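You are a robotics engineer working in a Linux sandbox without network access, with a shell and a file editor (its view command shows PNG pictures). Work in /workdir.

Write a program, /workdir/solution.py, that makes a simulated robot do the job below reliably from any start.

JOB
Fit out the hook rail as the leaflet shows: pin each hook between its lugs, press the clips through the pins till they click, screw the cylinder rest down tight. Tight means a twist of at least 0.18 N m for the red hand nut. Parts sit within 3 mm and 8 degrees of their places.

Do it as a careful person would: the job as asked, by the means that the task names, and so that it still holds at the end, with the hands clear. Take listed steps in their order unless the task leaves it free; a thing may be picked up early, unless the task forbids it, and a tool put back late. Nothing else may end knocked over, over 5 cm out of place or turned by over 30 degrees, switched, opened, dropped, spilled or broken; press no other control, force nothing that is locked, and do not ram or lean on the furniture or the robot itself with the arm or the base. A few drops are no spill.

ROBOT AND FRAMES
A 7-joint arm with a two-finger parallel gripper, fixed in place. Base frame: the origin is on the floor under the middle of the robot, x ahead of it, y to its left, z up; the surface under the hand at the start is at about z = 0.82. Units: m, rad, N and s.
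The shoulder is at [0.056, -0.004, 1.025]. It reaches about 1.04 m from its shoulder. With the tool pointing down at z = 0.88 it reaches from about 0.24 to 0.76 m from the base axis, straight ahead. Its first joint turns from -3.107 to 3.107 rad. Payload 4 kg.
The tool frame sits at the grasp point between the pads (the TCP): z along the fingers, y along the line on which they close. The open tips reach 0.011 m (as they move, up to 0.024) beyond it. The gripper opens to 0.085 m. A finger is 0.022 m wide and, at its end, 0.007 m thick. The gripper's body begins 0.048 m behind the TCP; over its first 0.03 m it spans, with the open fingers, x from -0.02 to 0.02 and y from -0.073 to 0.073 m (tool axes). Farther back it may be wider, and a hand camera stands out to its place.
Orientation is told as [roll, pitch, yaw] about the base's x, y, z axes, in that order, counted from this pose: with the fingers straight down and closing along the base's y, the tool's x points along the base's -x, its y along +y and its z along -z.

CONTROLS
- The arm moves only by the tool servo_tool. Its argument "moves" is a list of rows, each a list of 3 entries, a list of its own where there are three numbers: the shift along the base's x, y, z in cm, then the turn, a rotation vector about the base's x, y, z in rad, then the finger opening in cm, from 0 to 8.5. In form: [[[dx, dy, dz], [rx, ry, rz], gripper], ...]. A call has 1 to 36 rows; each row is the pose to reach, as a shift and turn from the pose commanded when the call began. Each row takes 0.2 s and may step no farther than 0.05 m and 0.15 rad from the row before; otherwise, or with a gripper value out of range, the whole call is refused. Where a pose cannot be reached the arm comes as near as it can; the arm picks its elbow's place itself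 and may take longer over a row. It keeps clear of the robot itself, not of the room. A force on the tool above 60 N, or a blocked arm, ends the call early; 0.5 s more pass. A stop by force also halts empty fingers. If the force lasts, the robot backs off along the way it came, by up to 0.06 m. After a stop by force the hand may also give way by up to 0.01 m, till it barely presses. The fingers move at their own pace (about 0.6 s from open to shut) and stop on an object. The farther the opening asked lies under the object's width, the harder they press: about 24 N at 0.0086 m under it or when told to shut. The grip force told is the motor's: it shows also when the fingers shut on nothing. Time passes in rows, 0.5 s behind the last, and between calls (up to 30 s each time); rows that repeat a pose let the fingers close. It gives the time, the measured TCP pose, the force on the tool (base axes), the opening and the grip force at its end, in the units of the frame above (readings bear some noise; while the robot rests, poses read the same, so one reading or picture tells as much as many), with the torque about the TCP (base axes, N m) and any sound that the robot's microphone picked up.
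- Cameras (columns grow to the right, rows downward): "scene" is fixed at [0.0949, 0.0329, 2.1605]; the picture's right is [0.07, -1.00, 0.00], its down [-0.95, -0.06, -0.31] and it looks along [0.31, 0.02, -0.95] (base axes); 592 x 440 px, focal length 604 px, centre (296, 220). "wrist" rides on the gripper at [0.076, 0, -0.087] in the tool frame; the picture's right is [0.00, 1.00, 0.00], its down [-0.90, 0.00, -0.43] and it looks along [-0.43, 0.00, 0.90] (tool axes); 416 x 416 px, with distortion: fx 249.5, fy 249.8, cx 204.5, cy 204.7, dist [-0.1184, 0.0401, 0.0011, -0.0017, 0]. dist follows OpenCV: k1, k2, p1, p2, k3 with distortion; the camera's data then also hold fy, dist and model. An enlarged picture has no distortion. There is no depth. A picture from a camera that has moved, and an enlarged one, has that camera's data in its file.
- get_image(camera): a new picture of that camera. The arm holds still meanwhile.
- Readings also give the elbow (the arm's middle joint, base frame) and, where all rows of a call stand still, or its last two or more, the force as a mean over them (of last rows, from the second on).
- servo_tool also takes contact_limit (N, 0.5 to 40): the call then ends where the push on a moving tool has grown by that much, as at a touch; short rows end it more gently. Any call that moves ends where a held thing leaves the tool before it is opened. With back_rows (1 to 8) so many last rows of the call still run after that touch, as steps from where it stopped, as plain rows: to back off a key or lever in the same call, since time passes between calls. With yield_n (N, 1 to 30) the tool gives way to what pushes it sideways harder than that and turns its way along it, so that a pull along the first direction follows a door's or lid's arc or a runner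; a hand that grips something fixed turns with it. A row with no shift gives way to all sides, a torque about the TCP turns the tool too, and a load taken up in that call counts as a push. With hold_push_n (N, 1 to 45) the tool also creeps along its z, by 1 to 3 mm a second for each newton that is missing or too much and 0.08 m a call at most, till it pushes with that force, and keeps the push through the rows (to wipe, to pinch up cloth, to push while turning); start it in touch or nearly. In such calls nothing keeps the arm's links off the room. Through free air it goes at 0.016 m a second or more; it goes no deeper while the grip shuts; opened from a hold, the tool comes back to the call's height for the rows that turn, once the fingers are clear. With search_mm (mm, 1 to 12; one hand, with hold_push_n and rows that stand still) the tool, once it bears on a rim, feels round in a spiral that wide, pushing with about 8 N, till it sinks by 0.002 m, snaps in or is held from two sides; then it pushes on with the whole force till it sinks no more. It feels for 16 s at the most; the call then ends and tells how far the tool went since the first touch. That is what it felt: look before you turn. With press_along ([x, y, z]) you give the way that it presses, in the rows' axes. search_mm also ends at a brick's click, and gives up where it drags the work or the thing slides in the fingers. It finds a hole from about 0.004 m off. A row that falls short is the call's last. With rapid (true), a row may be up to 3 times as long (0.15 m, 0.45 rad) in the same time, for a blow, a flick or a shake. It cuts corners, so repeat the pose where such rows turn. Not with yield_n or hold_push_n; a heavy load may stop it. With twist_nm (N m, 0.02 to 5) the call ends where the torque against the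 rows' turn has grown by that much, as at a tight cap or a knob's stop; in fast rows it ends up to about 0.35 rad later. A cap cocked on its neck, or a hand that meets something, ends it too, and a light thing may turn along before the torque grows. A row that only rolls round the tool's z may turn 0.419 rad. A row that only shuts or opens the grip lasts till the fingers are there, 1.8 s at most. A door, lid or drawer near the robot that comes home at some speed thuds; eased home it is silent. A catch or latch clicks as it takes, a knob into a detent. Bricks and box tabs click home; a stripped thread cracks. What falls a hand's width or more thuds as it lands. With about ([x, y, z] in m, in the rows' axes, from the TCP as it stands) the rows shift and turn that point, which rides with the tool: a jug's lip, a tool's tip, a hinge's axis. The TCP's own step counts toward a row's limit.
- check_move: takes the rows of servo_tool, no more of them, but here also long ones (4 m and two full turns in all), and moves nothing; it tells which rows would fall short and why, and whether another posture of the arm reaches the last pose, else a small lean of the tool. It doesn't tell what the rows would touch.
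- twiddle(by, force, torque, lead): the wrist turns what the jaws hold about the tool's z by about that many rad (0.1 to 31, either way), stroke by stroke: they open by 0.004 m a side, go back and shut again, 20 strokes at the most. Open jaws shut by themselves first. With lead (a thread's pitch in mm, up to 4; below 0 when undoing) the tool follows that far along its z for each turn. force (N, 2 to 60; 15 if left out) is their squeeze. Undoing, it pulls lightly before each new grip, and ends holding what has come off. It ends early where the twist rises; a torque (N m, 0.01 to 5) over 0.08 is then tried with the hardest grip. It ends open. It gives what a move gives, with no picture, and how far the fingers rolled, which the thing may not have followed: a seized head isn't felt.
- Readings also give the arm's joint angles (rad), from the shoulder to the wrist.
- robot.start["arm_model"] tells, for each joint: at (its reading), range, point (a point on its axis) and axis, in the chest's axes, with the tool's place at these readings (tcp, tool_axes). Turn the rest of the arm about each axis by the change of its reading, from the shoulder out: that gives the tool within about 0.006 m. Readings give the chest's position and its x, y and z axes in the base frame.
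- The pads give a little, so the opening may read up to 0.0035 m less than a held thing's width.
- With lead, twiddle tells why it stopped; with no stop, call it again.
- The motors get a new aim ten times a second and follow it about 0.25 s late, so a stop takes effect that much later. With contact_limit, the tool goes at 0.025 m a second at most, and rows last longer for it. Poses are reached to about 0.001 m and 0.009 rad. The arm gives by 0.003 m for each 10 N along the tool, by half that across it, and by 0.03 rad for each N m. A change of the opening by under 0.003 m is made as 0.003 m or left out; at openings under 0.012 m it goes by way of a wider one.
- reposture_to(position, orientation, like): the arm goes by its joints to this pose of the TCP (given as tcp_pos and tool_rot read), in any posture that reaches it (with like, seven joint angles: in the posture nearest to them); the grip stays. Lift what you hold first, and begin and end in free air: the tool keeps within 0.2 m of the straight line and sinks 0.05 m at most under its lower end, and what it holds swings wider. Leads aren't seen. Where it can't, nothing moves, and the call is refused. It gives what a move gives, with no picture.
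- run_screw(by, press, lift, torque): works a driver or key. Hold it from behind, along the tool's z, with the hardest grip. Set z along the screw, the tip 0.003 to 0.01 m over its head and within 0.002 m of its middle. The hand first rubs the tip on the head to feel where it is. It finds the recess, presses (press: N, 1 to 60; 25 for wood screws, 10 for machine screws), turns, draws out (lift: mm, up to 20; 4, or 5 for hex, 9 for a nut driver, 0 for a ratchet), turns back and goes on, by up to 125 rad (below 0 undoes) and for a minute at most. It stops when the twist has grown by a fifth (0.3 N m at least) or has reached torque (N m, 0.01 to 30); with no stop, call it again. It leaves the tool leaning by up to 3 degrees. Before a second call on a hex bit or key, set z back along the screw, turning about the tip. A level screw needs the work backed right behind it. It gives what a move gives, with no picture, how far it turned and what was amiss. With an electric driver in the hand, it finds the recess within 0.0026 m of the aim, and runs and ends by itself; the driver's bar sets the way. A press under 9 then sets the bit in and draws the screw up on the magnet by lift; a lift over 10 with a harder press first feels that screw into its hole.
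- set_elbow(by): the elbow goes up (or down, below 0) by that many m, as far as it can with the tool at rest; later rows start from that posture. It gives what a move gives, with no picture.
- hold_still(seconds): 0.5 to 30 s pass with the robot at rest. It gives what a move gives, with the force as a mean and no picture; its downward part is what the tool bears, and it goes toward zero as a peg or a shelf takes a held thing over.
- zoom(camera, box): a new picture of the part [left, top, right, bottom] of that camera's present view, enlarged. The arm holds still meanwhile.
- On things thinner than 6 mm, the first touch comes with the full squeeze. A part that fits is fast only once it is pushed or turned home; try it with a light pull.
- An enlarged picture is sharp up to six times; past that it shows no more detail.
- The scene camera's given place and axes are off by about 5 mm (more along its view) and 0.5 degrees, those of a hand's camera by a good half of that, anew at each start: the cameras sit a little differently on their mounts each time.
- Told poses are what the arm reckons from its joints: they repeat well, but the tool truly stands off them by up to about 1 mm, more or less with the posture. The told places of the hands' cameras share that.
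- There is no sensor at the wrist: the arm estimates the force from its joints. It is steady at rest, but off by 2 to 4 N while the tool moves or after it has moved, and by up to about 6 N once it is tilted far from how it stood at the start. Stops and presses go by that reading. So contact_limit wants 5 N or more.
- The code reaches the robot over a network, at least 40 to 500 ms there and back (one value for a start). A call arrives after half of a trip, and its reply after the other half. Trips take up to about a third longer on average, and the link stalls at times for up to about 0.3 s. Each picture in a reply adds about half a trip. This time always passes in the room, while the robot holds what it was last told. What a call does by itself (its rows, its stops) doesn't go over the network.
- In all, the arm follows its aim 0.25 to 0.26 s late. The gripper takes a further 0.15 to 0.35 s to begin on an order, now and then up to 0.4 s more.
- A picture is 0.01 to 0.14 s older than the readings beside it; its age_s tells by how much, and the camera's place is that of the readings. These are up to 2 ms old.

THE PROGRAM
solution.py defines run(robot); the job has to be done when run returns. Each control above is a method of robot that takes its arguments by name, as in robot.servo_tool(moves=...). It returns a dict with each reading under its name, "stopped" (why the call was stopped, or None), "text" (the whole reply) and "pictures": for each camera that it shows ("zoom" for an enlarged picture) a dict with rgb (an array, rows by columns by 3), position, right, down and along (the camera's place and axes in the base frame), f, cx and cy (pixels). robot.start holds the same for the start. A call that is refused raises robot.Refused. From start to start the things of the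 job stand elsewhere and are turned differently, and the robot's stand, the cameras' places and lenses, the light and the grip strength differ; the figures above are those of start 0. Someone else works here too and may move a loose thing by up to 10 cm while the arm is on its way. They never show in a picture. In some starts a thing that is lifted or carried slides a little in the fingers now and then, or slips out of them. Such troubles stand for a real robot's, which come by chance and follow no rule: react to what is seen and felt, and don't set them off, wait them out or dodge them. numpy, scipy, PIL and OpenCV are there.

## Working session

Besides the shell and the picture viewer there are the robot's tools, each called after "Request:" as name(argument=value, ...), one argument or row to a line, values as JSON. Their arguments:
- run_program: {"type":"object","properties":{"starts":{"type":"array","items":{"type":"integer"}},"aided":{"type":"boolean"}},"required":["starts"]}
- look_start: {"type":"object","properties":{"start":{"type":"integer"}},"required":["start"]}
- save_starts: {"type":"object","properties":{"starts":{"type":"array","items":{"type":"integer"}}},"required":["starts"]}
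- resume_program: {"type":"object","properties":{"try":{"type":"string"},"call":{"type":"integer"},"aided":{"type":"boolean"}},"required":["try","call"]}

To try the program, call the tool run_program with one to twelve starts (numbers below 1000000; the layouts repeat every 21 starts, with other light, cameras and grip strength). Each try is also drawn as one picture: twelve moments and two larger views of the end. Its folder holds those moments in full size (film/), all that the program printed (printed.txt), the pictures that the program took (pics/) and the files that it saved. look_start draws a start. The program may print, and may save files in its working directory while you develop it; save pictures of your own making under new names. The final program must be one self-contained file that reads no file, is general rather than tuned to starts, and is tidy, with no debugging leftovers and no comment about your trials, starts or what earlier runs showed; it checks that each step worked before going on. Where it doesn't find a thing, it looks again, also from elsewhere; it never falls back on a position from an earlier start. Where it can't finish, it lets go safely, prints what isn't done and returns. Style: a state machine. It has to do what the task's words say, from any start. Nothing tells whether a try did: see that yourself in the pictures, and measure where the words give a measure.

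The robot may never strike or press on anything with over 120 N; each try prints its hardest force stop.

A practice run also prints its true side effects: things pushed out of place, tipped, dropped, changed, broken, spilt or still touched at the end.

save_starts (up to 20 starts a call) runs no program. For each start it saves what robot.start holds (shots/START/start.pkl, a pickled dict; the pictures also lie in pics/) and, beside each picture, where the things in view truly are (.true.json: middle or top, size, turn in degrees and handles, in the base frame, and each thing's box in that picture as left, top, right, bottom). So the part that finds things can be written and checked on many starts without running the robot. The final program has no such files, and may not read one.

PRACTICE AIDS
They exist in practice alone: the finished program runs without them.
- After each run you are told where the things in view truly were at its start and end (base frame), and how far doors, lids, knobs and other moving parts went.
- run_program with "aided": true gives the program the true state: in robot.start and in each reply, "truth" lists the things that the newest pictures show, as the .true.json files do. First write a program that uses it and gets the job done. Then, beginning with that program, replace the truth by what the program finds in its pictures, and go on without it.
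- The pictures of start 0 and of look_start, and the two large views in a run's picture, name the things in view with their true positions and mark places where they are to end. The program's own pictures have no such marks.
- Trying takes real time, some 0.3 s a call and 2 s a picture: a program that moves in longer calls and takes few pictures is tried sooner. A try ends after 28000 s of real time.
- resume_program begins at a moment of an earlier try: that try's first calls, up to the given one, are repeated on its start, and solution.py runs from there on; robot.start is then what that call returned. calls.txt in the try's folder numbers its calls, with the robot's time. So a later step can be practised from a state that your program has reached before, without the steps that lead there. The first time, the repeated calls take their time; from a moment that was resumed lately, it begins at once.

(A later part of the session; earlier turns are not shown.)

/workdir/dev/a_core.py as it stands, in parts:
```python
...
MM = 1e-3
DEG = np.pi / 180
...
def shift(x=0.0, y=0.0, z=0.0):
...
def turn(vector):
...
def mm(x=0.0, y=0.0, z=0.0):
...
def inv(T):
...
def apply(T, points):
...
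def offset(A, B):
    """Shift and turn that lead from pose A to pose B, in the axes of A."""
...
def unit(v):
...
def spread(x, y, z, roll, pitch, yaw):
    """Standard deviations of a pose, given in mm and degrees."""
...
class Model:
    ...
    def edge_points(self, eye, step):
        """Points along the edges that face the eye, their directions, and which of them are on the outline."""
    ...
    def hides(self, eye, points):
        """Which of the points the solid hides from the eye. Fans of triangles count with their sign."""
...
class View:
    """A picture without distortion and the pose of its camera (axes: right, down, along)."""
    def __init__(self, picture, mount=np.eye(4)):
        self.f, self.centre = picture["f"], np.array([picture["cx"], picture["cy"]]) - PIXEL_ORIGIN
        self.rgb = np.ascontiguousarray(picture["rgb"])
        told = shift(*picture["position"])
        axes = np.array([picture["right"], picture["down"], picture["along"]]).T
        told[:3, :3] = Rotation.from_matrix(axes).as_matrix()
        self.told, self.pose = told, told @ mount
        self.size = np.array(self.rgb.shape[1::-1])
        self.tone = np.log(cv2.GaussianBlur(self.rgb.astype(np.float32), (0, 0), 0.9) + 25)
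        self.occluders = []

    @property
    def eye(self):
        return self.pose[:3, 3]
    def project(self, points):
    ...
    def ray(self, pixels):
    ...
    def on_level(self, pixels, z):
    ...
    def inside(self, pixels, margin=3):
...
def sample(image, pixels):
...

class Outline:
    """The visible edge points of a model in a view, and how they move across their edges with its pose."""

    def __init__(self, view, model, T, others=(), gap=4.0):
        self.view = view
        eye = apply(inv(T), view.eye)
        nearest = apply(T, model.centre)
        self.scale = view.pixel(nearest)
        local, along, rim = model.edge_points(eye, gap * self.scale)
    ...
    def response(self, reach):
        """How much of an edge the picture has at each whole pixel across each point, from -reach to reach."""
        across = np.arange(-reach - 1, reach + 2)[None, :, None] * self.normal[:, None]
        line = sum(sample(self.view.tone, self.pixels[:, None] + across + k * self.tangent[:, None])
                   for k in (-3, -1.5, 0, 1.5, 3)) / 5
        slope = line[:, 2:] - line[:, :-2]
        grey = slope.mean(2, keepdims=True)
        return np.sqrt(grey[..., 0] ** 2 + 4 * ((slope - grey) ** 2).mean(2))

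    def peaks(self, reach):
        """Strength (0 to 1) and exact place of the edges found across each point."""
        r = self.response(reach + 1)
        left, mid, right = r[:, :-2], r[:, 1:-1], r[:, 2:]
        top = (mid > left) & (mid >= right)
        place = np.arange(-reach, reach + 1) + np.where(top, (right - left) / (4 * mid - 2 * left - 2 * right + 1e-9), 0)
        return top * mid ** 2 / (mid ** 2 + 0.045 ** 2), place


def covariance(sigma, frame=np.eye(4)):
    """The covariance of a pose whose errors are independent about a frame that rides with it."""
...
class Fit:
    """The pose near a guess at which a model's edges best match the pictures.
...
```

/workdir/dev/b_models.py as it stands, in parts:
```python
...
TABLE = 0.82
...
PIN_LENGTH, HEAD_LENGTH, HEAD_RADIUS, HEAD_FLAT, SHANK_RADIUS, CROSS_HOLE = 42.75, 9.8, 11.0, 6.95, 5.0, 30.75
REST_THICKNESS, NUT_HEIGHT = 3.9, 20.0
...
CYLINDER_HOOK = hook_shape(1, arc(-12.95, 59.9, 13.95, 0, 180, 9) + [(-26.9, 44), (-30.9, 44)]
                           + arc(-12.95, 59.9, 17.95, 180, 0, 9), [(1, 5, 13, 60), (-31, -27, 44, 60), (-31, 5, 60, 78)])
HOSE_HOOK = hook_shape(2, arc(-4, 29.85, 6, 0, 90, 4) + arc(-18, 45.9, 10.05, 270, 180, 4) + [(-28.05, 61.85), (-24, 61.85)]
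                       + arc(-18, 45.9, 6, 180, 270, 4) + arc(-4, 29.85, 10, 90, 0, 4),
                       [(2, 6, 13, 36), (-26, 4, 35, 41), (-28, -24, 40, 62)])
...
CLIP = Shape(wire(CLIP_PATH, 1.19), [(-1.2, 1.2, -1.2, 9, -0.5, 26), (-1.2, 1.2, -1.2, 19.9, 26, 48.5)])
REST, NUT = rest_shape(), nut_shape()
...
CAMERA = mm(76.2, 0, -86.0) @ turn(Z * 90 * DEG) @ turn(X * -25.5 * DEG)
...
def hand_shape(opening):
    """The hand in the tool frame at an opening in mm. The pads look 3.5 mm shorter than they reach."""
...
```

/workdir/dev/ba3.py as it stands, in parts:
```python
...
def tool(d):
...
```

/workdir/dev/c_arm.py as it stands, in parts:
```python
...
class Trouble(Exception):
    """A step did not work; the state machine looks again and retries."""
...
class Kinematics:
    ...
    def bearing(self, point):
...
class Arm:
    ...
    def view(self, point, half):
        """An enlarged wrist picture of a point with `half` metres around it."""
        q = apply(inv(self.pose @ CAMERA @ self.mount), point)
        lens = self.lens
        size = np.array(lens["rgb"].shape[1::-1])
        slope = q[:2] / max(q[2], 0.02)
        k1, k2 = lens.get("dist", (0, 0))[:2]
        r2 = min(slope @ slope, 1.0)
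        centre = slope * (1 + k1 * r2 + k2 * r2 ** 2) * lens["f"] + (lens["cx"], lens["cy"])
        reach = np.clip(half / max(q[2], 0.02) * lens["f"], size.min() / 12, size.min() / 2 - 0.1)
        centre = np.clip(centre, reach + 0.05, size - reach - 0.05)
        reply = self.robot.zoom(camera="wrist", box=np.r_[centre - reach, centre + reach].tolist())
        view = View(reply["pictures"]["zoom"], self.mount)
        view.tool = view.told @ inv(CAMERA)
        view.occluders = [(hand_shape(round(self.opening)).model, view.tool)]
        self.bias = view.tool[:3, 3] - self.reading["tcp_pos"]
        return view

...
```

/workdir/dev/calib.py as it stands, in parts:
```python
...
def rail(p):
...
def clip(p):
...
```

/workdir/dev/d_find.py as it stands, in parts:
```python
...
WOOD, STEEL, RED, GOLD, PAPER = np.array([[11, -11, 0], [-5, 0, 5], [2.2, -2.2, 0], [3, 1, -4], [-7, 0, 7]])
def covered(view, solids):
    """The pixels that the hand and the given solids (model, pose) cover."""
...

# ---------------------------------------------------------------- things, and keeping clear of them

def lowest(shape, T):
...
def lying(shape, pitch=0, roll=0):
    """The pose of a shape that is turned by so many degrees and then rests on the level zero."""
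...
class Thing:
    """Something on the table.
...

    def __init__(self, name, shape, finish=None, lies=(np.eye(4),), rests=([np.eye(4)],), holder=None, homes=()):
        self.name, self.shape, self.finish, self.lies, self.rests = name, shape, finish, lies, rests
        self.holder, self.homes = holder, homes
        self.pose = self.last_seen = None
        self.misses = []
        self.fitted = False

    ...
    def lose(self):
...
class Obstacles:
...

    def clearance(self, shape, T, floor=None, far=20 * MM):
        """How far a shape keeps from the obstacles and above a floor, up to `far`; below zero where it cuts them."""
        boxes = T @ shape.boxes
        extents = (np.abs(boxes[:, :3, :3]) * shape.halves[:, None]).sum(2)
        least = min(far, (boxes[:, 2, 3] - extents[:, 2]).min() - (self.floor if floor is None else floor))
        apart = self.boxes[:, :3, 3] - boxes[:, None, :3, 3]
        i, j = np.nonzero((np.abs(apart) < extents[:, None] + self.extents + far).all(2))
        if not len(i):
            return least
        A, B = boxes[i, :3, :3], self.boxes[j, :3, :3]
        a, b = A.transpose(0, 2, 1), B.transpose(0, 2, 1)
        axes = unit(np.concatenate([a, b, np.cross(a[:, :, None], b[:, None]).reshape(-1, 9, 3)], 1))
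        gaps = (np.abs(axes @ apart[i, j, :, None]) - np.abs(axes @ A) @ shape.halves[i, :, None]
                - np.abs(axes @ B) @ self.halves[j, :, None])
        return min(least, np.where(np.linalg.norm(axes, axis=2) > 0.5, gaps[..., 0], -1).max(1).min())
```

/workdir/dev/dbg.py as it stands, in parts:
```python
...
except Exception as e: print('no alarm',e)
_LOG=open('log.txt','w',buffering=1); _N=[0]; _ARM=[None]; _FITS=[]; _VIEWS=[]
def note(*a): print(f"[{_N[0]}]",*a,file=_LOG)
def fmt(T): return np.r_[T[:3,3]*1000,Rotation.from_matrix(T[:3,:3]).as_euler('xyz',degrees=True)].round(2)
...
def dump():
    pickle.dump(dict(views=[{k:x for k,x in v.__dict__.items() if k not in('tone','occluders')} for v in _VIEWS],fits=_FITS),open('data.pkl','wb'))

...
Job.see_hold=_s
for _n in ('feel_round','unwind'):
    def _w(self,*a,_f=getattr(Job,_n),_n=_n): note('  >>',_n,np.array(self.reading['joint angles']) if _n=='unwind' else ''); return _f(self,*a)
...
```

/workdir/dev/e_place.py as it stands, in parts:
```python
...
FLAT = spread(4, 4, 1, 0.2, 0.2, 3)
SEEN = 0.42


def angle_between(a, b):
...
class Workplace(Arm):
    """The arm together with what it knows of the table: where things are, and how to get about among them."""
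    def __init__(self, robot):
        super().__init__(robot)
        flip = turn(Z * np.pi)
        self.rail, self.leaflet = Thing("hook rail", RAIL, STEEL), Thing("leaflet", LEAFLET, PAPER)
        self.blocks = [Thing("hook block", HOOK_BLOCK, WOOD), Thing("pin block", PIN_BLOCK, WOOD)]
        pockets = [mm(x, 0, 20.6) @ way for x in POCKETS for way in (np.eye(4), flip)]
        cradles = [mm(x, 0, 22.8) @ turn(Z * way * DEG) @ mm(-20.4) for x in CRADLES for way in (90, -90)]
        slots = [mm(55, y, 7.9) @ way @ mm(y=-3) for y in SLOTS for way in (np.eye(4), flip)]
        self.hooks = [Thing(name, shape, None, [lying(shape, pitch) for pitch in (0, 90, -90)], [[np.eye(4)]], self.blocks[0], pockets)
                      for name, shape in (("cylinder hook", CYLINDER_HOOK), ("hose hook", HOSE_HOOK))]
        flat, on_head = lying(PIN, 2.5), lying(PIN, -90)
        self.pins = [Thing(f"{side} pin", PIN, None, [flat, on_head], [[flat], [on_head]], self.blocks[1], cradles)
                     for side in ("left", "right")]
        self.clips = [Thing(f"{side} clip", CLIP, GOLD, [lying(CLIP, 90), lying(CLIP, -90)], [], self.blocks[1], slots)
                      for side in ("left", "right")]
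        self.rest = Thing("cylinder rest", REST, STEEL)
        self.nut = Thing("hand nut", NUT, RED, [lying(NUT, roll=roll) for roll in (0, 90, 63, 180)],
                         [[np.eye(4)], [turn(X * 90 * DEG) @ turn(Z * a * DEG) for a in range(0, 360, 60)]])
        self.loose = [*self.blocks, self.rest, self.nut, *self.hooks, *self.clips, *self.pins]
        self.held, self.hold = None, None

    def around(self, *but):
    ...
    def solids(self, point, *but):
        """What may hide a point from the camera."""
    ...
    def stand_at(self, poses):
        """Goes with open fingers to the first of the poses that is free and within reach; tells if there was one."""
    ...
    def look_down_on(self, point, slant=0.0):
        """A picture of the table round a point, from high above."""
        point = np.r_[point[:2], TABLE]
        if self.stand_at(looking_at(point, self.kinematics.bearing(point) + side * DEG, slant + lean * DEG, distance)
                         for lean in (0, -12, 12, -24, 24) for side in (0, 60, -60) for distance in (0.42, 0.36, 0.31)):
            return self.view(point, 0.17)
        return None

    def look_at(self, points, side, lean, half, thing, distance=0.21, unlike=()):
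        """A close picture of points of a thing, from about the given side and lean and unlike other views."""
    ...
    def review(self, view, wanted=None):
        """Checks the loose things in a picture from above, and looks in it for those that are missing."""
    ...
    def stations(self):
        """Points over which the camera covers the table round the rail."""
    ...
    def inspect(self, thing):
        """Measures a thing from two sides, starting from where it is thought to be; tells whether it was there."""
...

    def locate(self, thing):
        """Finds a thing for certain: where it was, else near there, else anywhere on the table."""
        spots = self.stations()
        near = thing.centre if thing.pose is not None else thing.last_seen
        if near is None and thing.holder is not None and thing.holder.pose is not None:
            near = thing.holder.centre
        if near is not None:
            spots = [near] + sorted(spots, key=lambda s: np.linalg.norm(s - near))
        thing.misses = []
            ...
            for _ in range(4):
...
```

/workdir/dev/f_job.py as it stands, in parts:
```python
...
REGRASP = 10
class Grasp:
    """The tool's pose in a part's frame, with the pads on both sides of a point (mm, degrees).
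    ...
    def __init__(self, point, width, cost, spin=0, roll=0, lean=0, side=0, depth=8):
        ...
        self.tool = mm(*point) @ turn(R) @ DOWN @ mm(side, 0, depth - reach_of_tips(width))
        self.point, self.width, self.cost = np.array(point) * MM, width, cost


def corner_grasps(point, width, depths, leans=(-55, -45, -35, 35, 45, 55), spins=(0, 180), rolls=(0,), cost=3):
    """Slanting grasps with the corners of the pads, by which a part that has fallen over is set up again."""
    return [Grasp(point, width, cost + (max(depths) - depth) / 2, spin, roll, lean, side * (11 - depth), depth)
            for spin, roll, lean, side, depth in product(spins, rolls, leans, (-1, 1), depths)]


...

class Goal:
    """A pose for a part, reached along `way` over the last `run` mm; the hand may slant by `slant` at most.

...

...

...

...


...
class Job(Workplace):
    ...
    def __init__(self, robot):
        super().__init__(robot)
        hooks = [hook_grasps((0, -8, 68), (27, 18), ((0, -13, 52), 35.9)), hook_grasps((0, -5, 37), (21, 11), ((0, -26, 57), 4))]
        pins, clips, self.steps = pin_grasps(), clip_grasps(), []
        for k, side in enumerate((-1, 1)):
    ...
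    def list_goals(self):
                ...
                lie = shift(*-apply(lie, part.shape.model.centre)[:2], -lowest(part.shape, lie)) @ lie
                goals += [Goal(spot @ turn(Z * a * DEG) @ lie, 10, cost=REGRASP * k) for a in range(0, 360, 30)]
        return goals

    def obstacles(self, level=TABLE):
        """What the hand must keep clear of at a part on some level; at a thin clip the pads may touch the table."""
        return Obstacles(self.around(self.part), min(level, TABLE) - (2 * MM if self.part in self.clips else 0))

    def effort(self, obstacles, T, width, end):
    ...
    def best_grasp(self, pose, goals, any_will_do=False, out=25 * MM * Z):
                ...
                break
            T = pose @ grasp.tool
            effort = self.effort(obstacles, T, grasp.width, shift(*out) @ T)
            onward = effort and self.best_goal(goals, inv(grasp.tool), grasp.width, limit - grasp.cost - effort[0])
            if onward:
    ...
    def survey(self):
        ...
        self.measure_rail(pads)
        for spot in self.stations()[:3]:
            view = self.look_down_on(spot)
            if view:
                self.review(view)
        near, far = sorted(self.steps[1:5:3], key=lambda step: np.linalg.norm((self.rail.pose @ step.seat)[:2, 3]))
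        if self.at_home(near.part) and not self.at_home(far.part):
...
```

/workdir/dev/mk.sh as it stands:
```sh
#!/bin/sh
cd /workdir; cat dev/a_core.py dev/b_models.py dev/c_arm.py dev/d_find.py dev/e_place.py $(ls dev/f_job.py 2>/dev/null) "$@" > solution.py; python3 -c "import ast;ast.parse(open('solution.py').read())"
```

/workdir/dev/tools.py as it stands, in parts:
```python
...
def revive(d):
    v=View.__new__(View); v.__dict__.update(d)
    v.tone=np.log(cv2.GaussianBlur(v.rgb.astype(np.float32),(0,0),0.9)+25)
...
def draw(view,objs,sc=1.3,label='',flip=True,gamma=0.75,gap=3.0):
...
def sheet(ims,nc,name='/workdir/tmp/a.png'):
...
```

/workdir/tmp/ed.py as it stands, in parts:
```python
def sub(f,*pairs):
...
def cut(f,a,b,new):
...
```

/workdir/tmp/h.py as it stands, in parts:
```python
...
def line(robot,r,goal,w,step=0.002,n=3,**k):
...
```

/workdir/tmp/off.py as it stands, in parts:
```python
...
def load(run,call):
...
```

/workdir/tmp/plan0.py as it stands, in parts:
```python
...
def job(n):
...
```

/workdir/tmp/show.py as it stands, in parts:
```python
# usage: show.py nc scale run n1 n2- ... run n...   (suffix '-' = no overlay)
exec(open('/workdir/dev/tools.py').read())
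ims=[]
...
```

View /workdir/tmp/a.png

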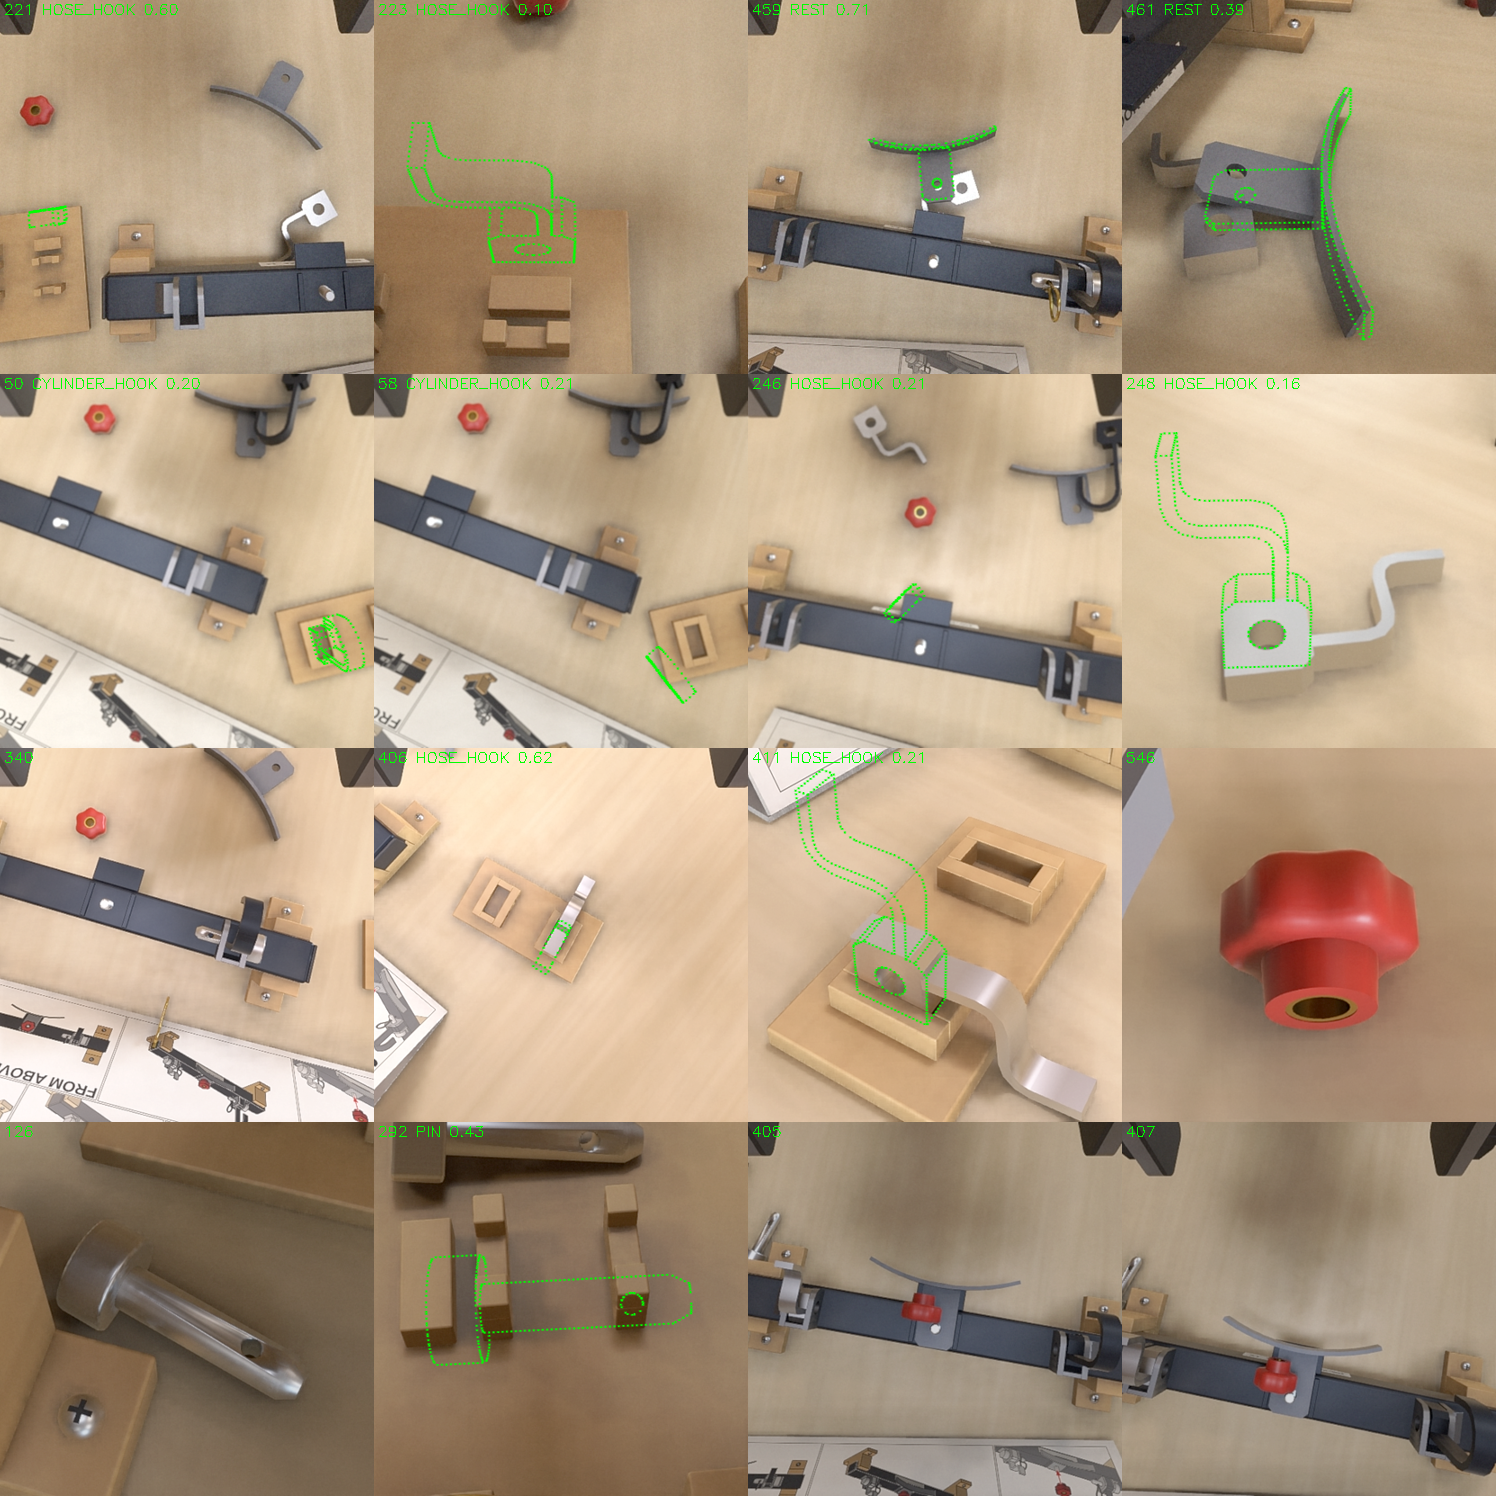

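```bash
cd /workdir; cp -r dev tmp/dev_bak2; cat > tmp/e.py <<'EOF'
exec(open('/workdir/tmp/ed.py').read())
sub('a_core.py','''        self.occluders = []

    @property
    def eye''','''        self.occluders, self.explained = [], None

    @property
    def eye''','''        slope = line[:, 2:] - line[:, :-2]
        grey = slope.mean(2, keepdims=True)
        return np.sqrt(grey[..., 0] ** 2 + 4 * ((slope - grey) ** 2).mean(2))
''','''        return contrast(line[:, 2:] - line[:, :-2])
''','''        return top * mid ** 2 / (mid ** 2 + 0.045 ** 2), place
''','''        if self.view.explained is not None:
            top = top * (1 - 0.75 * sample(self.view.explained, self.pixels[:, None] + place[..., None] * self.normal[:, None]))
        return top * strength_of(mid), place
''','''class Outline:''','''def contrast(slope):
    """The size of steps in log colour; a step in hue counts twice."""
    grey = slope.mean(-1, keepdims=True)
    return np.sqrt(grey[..., 0] ** 2 + 4 * ((slope - grey) ** 2).mean(-1))


def strength_of(step):
    return step ** 2 / (step ** 2 + 0.045 ** 2)


class Outline:''')
sub('d_find.py','''# ---------------------------------------------------------------- things, and keeping clear of them
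''','''# ---------------------------------------------------------------- finding a thing that has fallen anyhow

def edge_maps(tone):
    """The steps in a picture across each of eight directions."""
    maps, (v, u) = [], np.mgrid[-5:6, -5:6]
    for a in np.arange(8) * np.pi / 8:
        across, along = u * np.cos(a) + v * np.sin(a), v * np.cos(a) - u * np.sin(a)
        kernel = across * np.exp(-across ** 2 / 1.3 - along ** 2 / 9)
        maps.append(contrast(cv2.filter2D(tone, -1, 2 * kernel / (kernel * across).sum())))
    return np.array(maps)


def new_edges(view, earlier, hidden, size):
    """Where a picture has edges that an earlier one from the same place had not: (length, pixel), longest first."""
    pixels = np.stack(np.meshgrid(*(np.arange(n) for n in view.size)), -1)
    old = edge_maps(sample(earlier.tone, earlier.project(view.on_level(pixels, TABLE + 20 * MM))))
    gain = (edge_maps(view.tone) - 1.4 * np.array([cv2.dilate(m, np.ones((5, 5), np.uint8)) for m in old])).max(0)
    fresh = np.clip(gain / 0.03 - 0.7, 0, 1) * (~hidden & view.inside(pixels, 8))
    pixel = view.pixel(view.on_level(view.size / 2, TABLE))
    blur = size / pixel / 2
    length, found = cv2.GaussianBlur(fresh, (0, 0), blur, borderType=cv2.BORDER_CONSTANT) * 2 * blur ** 2 * pixel, []
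    while len(found) < 3 and length.max() > 6 * MM:
        peak = np.unravel_index(length.argmax(), length.shape)[::-1]
        found.append((length.max(), np.array(peak)))
        length[np.linalg.norm(pixels - peak, axis=2) < 3 * blur] = 0
    return found


def explain(view, solids):
    """Marks the edges in a picture that belong to known solids, so that no other thing is matched with them."""
    marks = np.zeros(view.rgb.shape[:2], np.float32)
    for model, T in solids:
        others = [solid for solid in solids if solid[1] is not T]
        fit = Fit([view], model, T, spread(0.8, 0.8, 0.8, 0.2, 0.2, 0.4), others, 30, 2)
        for pixel in Outline(view, model, fit.pose, others, 2).pixels:
            cv2.circle(marks, pixel.round().astype(int).tolist(), 2, 1.0, -1)
    view.explained = marks


@lru_cache(maxsize=None)
def sides_of(model, count=200, each=48):
    """Directions all round a model; for each, points on the edges seen from there, their ways, and the edges' length."""
    k = np.arange(count) + 0.5
    height, angle = 1 - 2 * k / count, k * np.pi * (3 - np.sqrt(5))
    directions, sides = np.c_[np.sqrt(1 - height ** 2)[:, None] * np.c_[np.cos(angle), np.sin(angle)], height], []
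    for direction in directions:
        eye = model.centre + direction * 0.22
        points, along, rim = model.edge_points(eye, model.radius / 40)
        weight = ~model.hides(eye, points) * np.linalg.norm(np.cross(along, direction), axis=1) * (0.5 + 0.5 * rim)
        chosen = np.searchsorted(np.cumsum(weight), (np.arange(each) + 0.5) / each * weight.sum())
        sides.append((points[chosen] - model.centre, along[chosen], weight.sum()))
    return directions, *(np.array(column) for column in zip(*sides))


def attitudes(views, model, point, count=30):
    """Likely poses of a model near a point, however it is turned, by its edges in several pictures."""
    directions, points, ways, lengths = sides_of(model)
    ups = Rotation.from_rotvec(unit(np.cross(directions, Z)) * np.arccos(directions[:, 2:])).as_matrix()
    R = np.concatenate([turn(Z * a * DEG)[:3, :3] @ ups for a in range(0, 360, 12)])
    cell = max(model.radius / 12, 2 * MM)
    span = np.arange(-1, 1.01, cell / (0.6 * model.radius + 12 * MM)) * (0.6 * model.radius + 12 * MM)
    centres = point + np.stack(np.meshgrid(span, span, span), -1).reshape(-1, 3)
    centres = centres[centres[:, 2] > TABLE - cell]
    scores = np.zeros((len(R), len(centres)), np.float32)
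    for view in views:
        maps, size = edge_maps(view.tone), cell / view.pixel(point)
        maps = strength_of(maps) * (maps > 0.88 * maps.max(0)) * (1 - view.explained)
        maps = [cv2.resize(cv2.dilate(m, np.ones((int(1.6 * size),) * 2, np.uint8)), None, fx=1 / size, fy=1 / size,
                           interpolation=cv2.INTER_AREA) for m in maps]
        moves = ((view.project(centres) - view.project(point)) / size).round().astype(int)
        reach = np.abs(moves).max()
        maps = np.pad(np.array(maps) * 100, ((0, 0), (reach + 1,) * 2, (reach + 1,) * 2), constant_values=30).astype(np.int16)
        windows = np.lib.stride_tricks.sliding_window_view(maps, (2 * reach + 1,) * 2, (1, 2))
        side = (unit(view.eye - point) @ R @ directions.T).argmax(1)
        places = point + points[side] @ R.transpose(0, 2, 1)
        pixels = view.project(places)
        tangent = view.project(places + ways[side] @ R.transpose(0, 2, 1) * 0.1 * MM) - pixels
        bins = np.round(np.arctan2(-tangent[..., 0], tangent[..., 1]) / np.pi * 8).astype(int) % 8
        cells = np.clip((pixels + 0.5) // size + 1, 0, np.array(windows.shape[2:0:-1]) - 1).astype(int)
        total = sum(windows[bins[:, k], cells[:, k, 1], cells[:, k, 0]] for k in range(bins.shape[1]))
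        share = total / np.float32(100 * bins.shape[1]) - np.float32(0.3)
        scores += (share * lengths[side, None, None].astype(np.float32))[:, moves[:, 1] + reach, moves[:, 0] + reach]
    depths = (R[:, 2] @ (model.points - model.centre).T).min(1)
    scores[centres[:, 2] + depths[:, None] < TABLE - 1.5 * cell] = -np.inf
    best, scores, found = scores.argmax(1), scores.max(1), []
    for _ in range(count):
        k = scores.argmax()
        found.append(shift(*centres[best[k]]) @ turn(Rotation.from_matrix(R[k]).as_rotvec()) @ shift(*-model.centre))
        scores[(R * R[k]).sum((1, 2)) > 1 + 2 * np.cos(20 * DEG)] = -np.inf
    return found


# ---------------------------------------------------------------- things, and keeping clear of them
''','''    def clearance(self''','''    def first_hit(self, eye, ray):
        """Where a ray meets the obstacles or else the floor."""
        start, way = (np.einsum("ni,nij->nj", v, self.boxes[:, :3, :3]) for v in (eye - self.boxes[:, :3, 3], ray[None]))
        ends = np.sort([(side * self.halves - start) / (way + 1e-12) for side in (-1, 1)], axis=0)
        near, far = ends[0].max(1), ends[1].min(1)
        return eye + ray * min([(self.floor - eye[2]) / ray[2], *near[near < far]])

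    def clearance(self''')
sub('e_place.py','''        self.held, self.hold = None, None
''','''        self.held, self.hold, self.album = None, None, []
''')
cut('e_place.py','    def locate(self',None,'''    def discern(self, thing, point):
        """Looks at a point from three sides for a thing in any attitude; tells whether it is there."""
        thing.pose, model, views = None, thing.shape.model, []
        probe = point + np.array([Z, X, -X, Y, -Y]) * 10 * MM
        for side, lean in ((0, 0), (70, 45), (-70, 45)):
            side = self.kinematics.bearing(point) + np.pi + side * DEG
            views.append(self.look_at(probe, side, lean * DEG, 1.5 * model.radius + 20 * MM, thing, 0.23, views))
            explain(views[-1], self.solids(point))
        thing.pose = self.best_attitude(thing, views, point)
        return thing.pose is not None

    def best_attitude(self, thing, views, point):
        model, others, obstacles = thing.shape.model, self.solids(point), Obstacles(self.around())
        step = model.radius / MM / 14
        wide, narrow = (covariance(spread(*[step * k] * 3, *[7 * k] * 3), shift(*model.centre)) for k in (1, 0.4))

        def merit(fit):
            return (fit.quality - 0.3) * fit.count

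        fits = [Fit(views, model, T, wide, others, 30, 2) for T in attitudes(views, model, point)]
        fits = [Fit(views, model, fit.pose, narrow, others) for fit in sorted(fits, key=merit)[-8:]]
        fits = [fit for fit in fits if fit.quality > SEEN + 0.05 and obstacles.clearance(thing.shape, fit.pose) > -7 * MM]
        return max(fits, key=merit).pose if fits else None

    def keep_picture(self, view):
        """Keeps a picture from above, with what was where, to tell later what has changed in it."""
        self.album.append((self.pose, view, {thing: thing.pose for thing in self.loose}))

    def changes(self, page, thing):
        """Takes a kept picture anew, and lists the points where something unknown of the thing's size has come."""
        pose, earlier, then = page
        if not self.stand_at([pose]):
            return []
        view = self.view(earlier.target, OVERVIEW)
        self.review(view)
        moved_ = [(t.shape.model, T) for t in self.loose for T in (then[t], t.pose) if T is not None and t is not thing
                  and (then[t] is None or t.pose is None or np.linalg.norm(offset(then[t], t.pose) / spread(5, 5, 5, 9, 9, 9)) > 1)]
        hidden = cv2.dilate(covered(view, moved_).astype(np.uint8), np.ones((7, 7), np.uint8)) > 0
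        obstacles = Obstacles(self.around(thing))
        return [obstacles.first_hit(view.eye, view.ray(pixel)) - view.ray(pixel) * 10 * MM
                for _, pixel in new_edges(view, earlier, hidden, thing.shape.model.radius)]

    def confirm(self, thing):
        """Whether a thing is where it is thought to be, lying that way or any other."""
        centre = thing.centre
        if self.inspect(thing):
            return True
        if thing.pose is not None and np.linalg.norm(thing.centre - centre) > 25 * MM and self.inspect(thing):
            return True
        return self.discern(thing, centre) and self.inspect(thing)

    def locate(self, thing):
        """Finds a thing for certain: where it was, else where something has changed, else anywhere on the table."""
        if thing.pose is not None:
            view = self.look_down_on(thing.centre)
            if view:
                self.review(view)
            if thing.pose is not None and self.confirm(thing):
                return
        thing.lose()
        near, tried = self.rail.centre if thing.last_seen is None else thing.last_seen, []
        for page in sorted(self.album, key=lambda page: np.linalg.norm(page[1].target - near)):
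            for point in self.changes(page, thing):
                if all(np.linalg.norm(point - p) > 20 * MM for p in tried):
                    tried.append(point)
                    if self.discern(thing, point) and self.inspect(thing):
                        return
        thing.misses = []
        for spot in sorted(self.stations(), key=lambda spot: np.linalg.norm(spot - near)):
            for _ in range(2):
                thing.lose()
                view = self.look_down_on(spot)
                if view:
                    self.review(view, thing)
                if thing.pose is None:
                    break
                thing.misses.append(thing.pose)
                if self.confirm(thing):
                    return
        thing.lose()
        thing.last_seen = near
        raise Trouble(f"the {thing.name} was not found")
''')
sub('e_place.py','return self.view(point, 0.17)','return self.view(point, OVERVIEW)','SEEN = 0.42\n','SEEN = 0.42\nOVERVIEW = 0.17\n')
sub('c_arm.py','''        view.tool = view.told @ inv(CAMERA)
''','''        view.tool, view.target = view.told @ inv(CAMERA), point
''')
sub('f_job.py','''        for spot in self.stations()[:3]:
            view = self.look_down_on(spot)
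            if view:
                self.review(view)
''','''        for x, y, slant in [(0, -70, 0), (-290, -60, 0), (290, -60, 0), (150, -260, 0), (-150, -260, 0),
                            (-90, 0, -40), (90, 0, -40), (150, 100, 0), (-150, 100, 0)]:
            view = self.look_down_on(apply(self.rail.pose, np.array([x, y, 0]) * MM), slant * DEG)
            if view and not slant:
                self.review(view)
            if view:
                self.keep_picture(view)
''')
# ---- grasps
cut('f_job.py','def corner_grasps','class Goal','''def grasps_all_round(point, width, depths, spin=0, roll=0, cost=3, leans=range(0, 360, 15)):
    """Grasps from all sides across one line, also with the corners of the pads, for a part that has fallen anyhow."""
    return [Grasp(point, width, cost + (max(depths) - depth) / 2 + abs(side) / 5, spin + flip, -roll if flip else roll, lean,
                  side * (11 - min(depth, 6)), depth)
            for flip, lean, side, depth in product((0, 180), leans, (0, -1, 1), depths)]


def hook_grasps(point, depths, flats, edges):
    """By its faces from above; a fallen hook also by its eye, by the flats of its strap, or across its edges."""
    grasps = [Grasp(point, 12, 0.7 * (spin > 0) + abs(lean) / 40 + (depth < max(depths)), spin, lean=lean, depth=depth)
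              for spin, lean, depth in product((-90, 90), (0, -12, 12, -25, 25, -40, 40), depths)]
    for spot in ((0, 0, 4), *edges):
        grasps += grasps_all_round(spot, 12, (8, 4), 90)
    for spot, width, roll in [((0, 0, 0), 26, 0), ((0, -6, 0), 26, 90), *flats]:
        grasps += grasps_all_round(spot, width, (4.4, 3), 0, roll)
    return grasps


def pin_grasps():
    """By the head, to push it in; by the shank or by its ends, to lay it down the right way up."""
    grasps = [Grasp((-HEAD_LENGTH / 2, 0, 0), 2 * HEAD_RADIUS, 0.6 * (way < 0) + abs(side - 8) / 10 + (6 - depth) / 2,
                    90 - 90 * way, roll * way, lean * way, side * way, depth)
              for roll, way, lean, side, depth in product((0, -5, 5, -10, 10, -14, 14, -20, 20, -30, 30), (1, -1),
                                                          (0, -3, -6, -12, -20, -30), (8, 10, 3), (6, 4.5, 3, 2))]
    for roll in range(0, 360, 15):
        grasps += [Grasp((x, 0, 0), 2 * SHANK_RADIUS, 3.5 - depth / 7 + (x > 19), spin, -roll if spin else roll,
                         -lean if spin else lean, (depth - 11) * (1 if spin else -1) * bool(lean) * -1, depth)
                   for x, spin, (lean, depth) in product((19, 32), (0, 180), [(0, 3.5), *product((15, 35, 45, 55, 75), (3.2, 4.5))])]
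    for roll in range(0, 360, 30):
        grasps += [Grasp((16.4, 0, 0), HEAD_LENGTH + PIN_LENGTH, 5, spin, 0, roll, depth=3) for spin in (-90, 90)]
    return grasps


def clip_grasps():
    """The pads reach well down the straight leg, which keeps the clip upright while it is pressed."""
    loop = (0, 9.45, 37.8), 21.3
    return ([Grasp(*loop, 0.7 * (way > 0) + abs(lean - 10) / 25 + (15 - depth) / 2, 90 - 90 * way, 0, lean * way, -side * way, depth)
             for way, lean, (depth, side) in product((1, -1), (10, 7, 15, 22, 30, 40), ((15, 8), (13, 8), (11, 7), (8, 3)))]
            + grasps_all_round(*loop, (6, 3, 0.8), cost=5) + grasps_all_round((0, 6, 24), 48.2, (0.8,), 0, 90, 9)
            + grasps_all_round(loop[0], 2.4, (6, 0), 90, cost=5) + grasps_all_round((0, 4, 10), 2.4, (4,), 90, cost=7))


def rest_grasps():
    """By the band from above; a fallen rest also by the band from any side, or by its plate."""
    spots = {a: apply(shift(y=-182.4) @ turn(Z * a * DEG), (0, 148.5, 12)) for a in (0, -9.5, 9.5, -17, 17)}
    grasps = [Grasp(spot, 3.2, abs(a) / 12 + abs(lean) / 30, a + spin, lean=lean, depth=depth) for a, spot in spots.items()
              for spin, (lean, depth) in product((0, 180), ((0, 6.5), (-15, 3.5), (15, 3.5), (-30, 2), (30, 2)))]
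    for a in (-9.5, 9.5, -17, 17):
        grasps += grasps_all_round(spots[a] - 4 * Z, 3.2, (4,), a, cost=4)
    for y in (0, -18):
        grasps += grasps_all_round((0, y, 2), 30, (4, 0.8), 90, cost=4)
    return grasps + grasps_all_round((0, 0, 2), REST_THICKNESS, (8,), 0, 90, 4)


def nut_grasps():
    """Between the lobes or across two of them, and from any side, since the nut may have fallen over."""
    grasps = grasps_all_round((0, 0, 10), NUT_HEIGHT, (5,), 0, 90, 5)
    for spin in range(0, 360, 30):
        width, cost = (30.3, 0.5) if spin % 60 else (26.5, 0)
        grasps += [Grasp((0, 0, 14), width, cost + abs(lean) / 30 + (11 - depth) / 5, spin, 0, lean, depth=depth)
                   for lean, depth in product((0, -8, 8, -15, 15, -22, 22), (11, 8, 5.5))]
        grasps += grasps_all_round((0, 0, 13.5), width, (7, 4), spin, cost=cost + 2) if spin < 180 else []
    return grasps


''')
sub('f_job.py','''        hooks = [hook_grasps((0, -8, 68), (27, 18), ((0, -13, 52), 35.9)), hook_grasps((0, -5, 37), (21, 11), ((0, -26, 57), 4))]
''','''        hooks = [hook_grasps((0, -8, 68), (27, 18), [((0, -13, 52), 35.9, 0), ((0, 3, 28), 4, 0)], [(0, 3, 35), (0, -13, 72)]),
                 hook_grasps((0, -5, 37), (21, 11), [((0, -26, 55), 4, 0), ((0, -11, 38), 4, 90)], [(0, -8, 37), (0, -26, 54)])]
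''','''            T = pose @ grasp.tool
            effort = self.effort(obstacles, T, grasp.width, shift(*out) @ T)
''','''            T = pose @ grasp.tool
            effort = grasp.fits(self.part.shape) and self.effort(obstacles, T, grasp.width, shift(*out) @ T)
''','''        self.point, self.width, self.cost = np.array(point) * MM, width, cost
''','''        self.point, self.width, self.cost = np.array(point) * MM, width, cost

    @lru_cache(maxsize=None)
    def fits(self, shape):
        """Whether the hand, a little open, comes to this grasp without meeting the rest of the part."""
        part = Obstacles([Thing("", shape, pose=np.eye(4))], -np.inf)
        return all(part.clearance(hand_shape(round(self.width + 7)), self.tool @ mm(z=-back)) > 0 for back in (0, 15, 30))
''','''                goals += [Goal(spot @ turn(Z * a * DEG) @ lie, 10, cost=REGRASP * k) for a in range(0, 360, 30)]
        return goals
''','''                goals += [Goal(spot @ turn(Z * a * DEG) @ lie, 10, cost=REGRASP * k) for a in range(0, 360, 30)]
        if np.linalg.norm(spot[:2, 3] - part.centre[:2]) > 25 * MM or lowest(part.shape, part.pose) > TABLE + 3 * MM:
            for goal in goals[-12:]:
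                goals.append(Goal(goal.pose, 10, cost=goal.cost + REGRASP))
                goals[-1].leads_on = True
        return goals
''')
sub('d_find.py','holder=None, homes=()):','holder=None, homes=(), pose=None):','        self.pose = self.last_seen = None\n','        self.pose, self.last_seen = pose, None\n')
sub('e_place.py','''        self.hooks = [Thing(name, shape, None, [lying(shape, pitch) for pitch in (0, 90, -90)], [[np.eye(4)]], self.blocks[0], pockets)
                      for name, shape in (("cylinder hook", CYLINDER_HOOK), ("hose hook", HOSE_HOOK))]
''','''        sides = [turn(Y * pitch * DEG) for pitch in (90, -90)]
        self.hooks = [Thing(name, shape, None, [lying(shape, pitch) for pitch in (0, 90, -90)], [[np.eye(4)], sides], self.blocks[0], pockets)
                      for name, shape in (("cylinder hook", CYLINDER_HOOK), ("hose hook", HOSE_HOOK))]
''','lying(CLIP, -90)], [], self','lying(CLIP, -90)], [sides], self','''        self.rest = Thing("cylinder rest", REST, STEEL)
''','''        self.rest = Thing("cylinder rest", REST, STEEL, rests=[[np.eye(4)], [turn(X * 90 * DEG)]])
''')
sub('dbg.py',"for _n in ('feel_round','unwind'):","""_ba=Workplace.best_attitude
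def _ba2(self,thing,views,point):
    t=time.time(); n=len(_FITS); r=_ba(self,thing,views,point); _HUNTS.append(dict(thing=thing.name,views=[v.n for v in views],point=point,poses=[t.pose for t in [self.rail,self.leaflet,*self.loose]],result=r))
    note('  discern',thing.name,[v.n for v in views],(point*1000).round(),'q',sorted([round(f[4],2) for f in _FITS[-8:]])[::-1][:4],None if r is None else fmt(r),round(time.time()-t,1),'s'); return r
Workplace.best_attitude=_ba2
_ne=new_edges
def new_edges(view,earlier,hidden,size):
    r=_ne(view,earlier,hidden,size); _HUNTS.append(dict(view=view.n,earlier=earlier.n,hidden=hidden,size=size)); note('  changes',view.n,'vs',earlier.n,[(round(l*1000),p.tolist()) for l,p in r]); return r
for _n in ('feel_round','unwind'):""","_VIEWS=[]\n","_VIEWS=[]; _HUNTS=[]\n","fits=_FITS)","fits=_FITS,hunts=_HUNTS)","not in('tone','occluders')","not in('tone','occluders','explained')")
sub('tools.py',"v=View.__new__(View); v.__dict__.update(d)","v=View.__new__(View); v.explained=None; v.__dict__.update(d)")
EOF
python3 tmp/e.py; cat > tmp/t.py <<'EOF'
exec(open('/workdir/tmp/off.py').read())
j=job(0)
print([(s.part.name,len(s.grasps),sum(g.fits(s.part.shape) for g in s.grasps), sum(not g.fits(s.part.shape) for g in s.grasps if g.cost<2)) for s in j.steps])
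# which side holds the low corner for the pin's shank grasps?
for g in j.steps[1].grasps:
    if g.args[1]==10 and g.args[4]==0 and g.args[0][0]==19 and g.args[7]==3.2:
        print(g.args, round(Obstacles([],0).clearance(hand_shape(10),j.pins[0].lies[0]@g.tool)/MM,1), (g.tool[:3,2]).round(2))
ims=[]
for run,call,ns,name in (('030_start7',230,[248],'hose hook'),('030_start9',401,[411,419],'hose hook'),('030_start0',454,[461,467],'cylinder rest'),('030_start9',546,[543,546],'hand nut'),('030_start10',292,[289,292],'right pin')):
    j=load(run,call); th=[t for t in j.loose if t.name==name][0]; j.held=None; th.pose=None
    D=pickle.load(open(f'/workdir/runs/{run}/data.pkl','rb')); V={v['n']:v for v in D['views']}
    views=[revive(V[min(V,key=lambda k:abs(k-n))]) for n in ns]
    p=views[0].on_level(views[0].size/2,TABLE+0.025)
    t=time.time()
    for v in views: explain(v,j.solids(p))
    t1=time.time(); A=attitudes(views,th.shape.model,p); t2=time.time()
    T=j.best_attitude(th,views,p); print(run,name,[v.n for v in views],None if T is None else fmt(T),round(t1-t,1),round(t2-t1,1),round(time.time()-t2,1))
    for v in views: ims.append(draw(v,[(th.shape.model,T if T is not None else A[0])],0.8,str(T is not None)))
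sheet(ims,5)
EOF
python3 tmp/t.py
```

```text
[('cylinder hook', 2044, 1474, 0), ('left pin', 2664, 2664, 0), ('left clip', 1056, 1056, 0), ('hose hook', 2044, 1396, 0), ('right pin', 2664, 2664, 0), ('right clip', 1056, 1056, 0), ('cylinder rest', 1346, 862, 0), ('hand nut', 2124, 2124, 0)]
[[19, 0, 0], 10.0, 3.0, 0, 0, 15, -7.8, 3.2] -2.6 [-0.26  0.   -0.97]
[[19, 0, 0], 10.0, 3.0, 0, 0, 35, -7.8, 3.2] -7.9 [-0.57  0.   -0.82]
[[19, 0, 0], 10.0, 3.0, 0, 0, 45, -7.8, 3.2] -9.9 [-0.71  0.   -0.71]
[[19, 0, 0], 10.0, 3.0, 0, 0, 55, -7.8, 3.2] -11.5 [-0.82  0.   -0.57]
[[19, 0, 0], 10.0, 3.0, 0, 0, 75, -7.8, 3.2] -37.5 [-0.97  0.   -0.26]
[[19, 0, 0], 10.0, 3.0, 180, 0, -15, 7.8, 3.2] -2.6 [-0.26  0.   -0.97]
[[19, 0, 0], 10.0, 3.0, 180, 0, -35, 7.8, 3.2] -7.9 [-0.57  0.   -0.82]
[[19, 0, 0], 10.0, 3.0, 180, 0, -45, 7.8, 3.2] -15.9 [-0.71  0.   -0.71]
[[19, 0, 0], 10.0, 3.0, 180, 0, -55, 7.8, 3.2] -40.9 [-0.82  0.   -0.57]
[[19, 0, 0], 10.0, 3.0, 180, 0, -75, 7.8, 3.2] -85.9 [-0.97  0.   -0.26]
030_start7 hose hook [248] [345.63 240.78 871.47 143.75  35.44  -4.44] 0.0 1.2 2.2
030_start9 hose hook [411, 419] None 0.1 1.6 3.2
030_start0 cylinder rest [461, 467] [569.82  79.13 834.41  18.24  -0.14 -76.01] 0.0 1.0 3.8
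030_start9 hand nut [544, 546] [377.03 344.84 832.72  90.79 -59.05  47.54] 0.0 2.6 5.1
030_start10 right pin [290, 292] None 0.1 2.7 3.8
```

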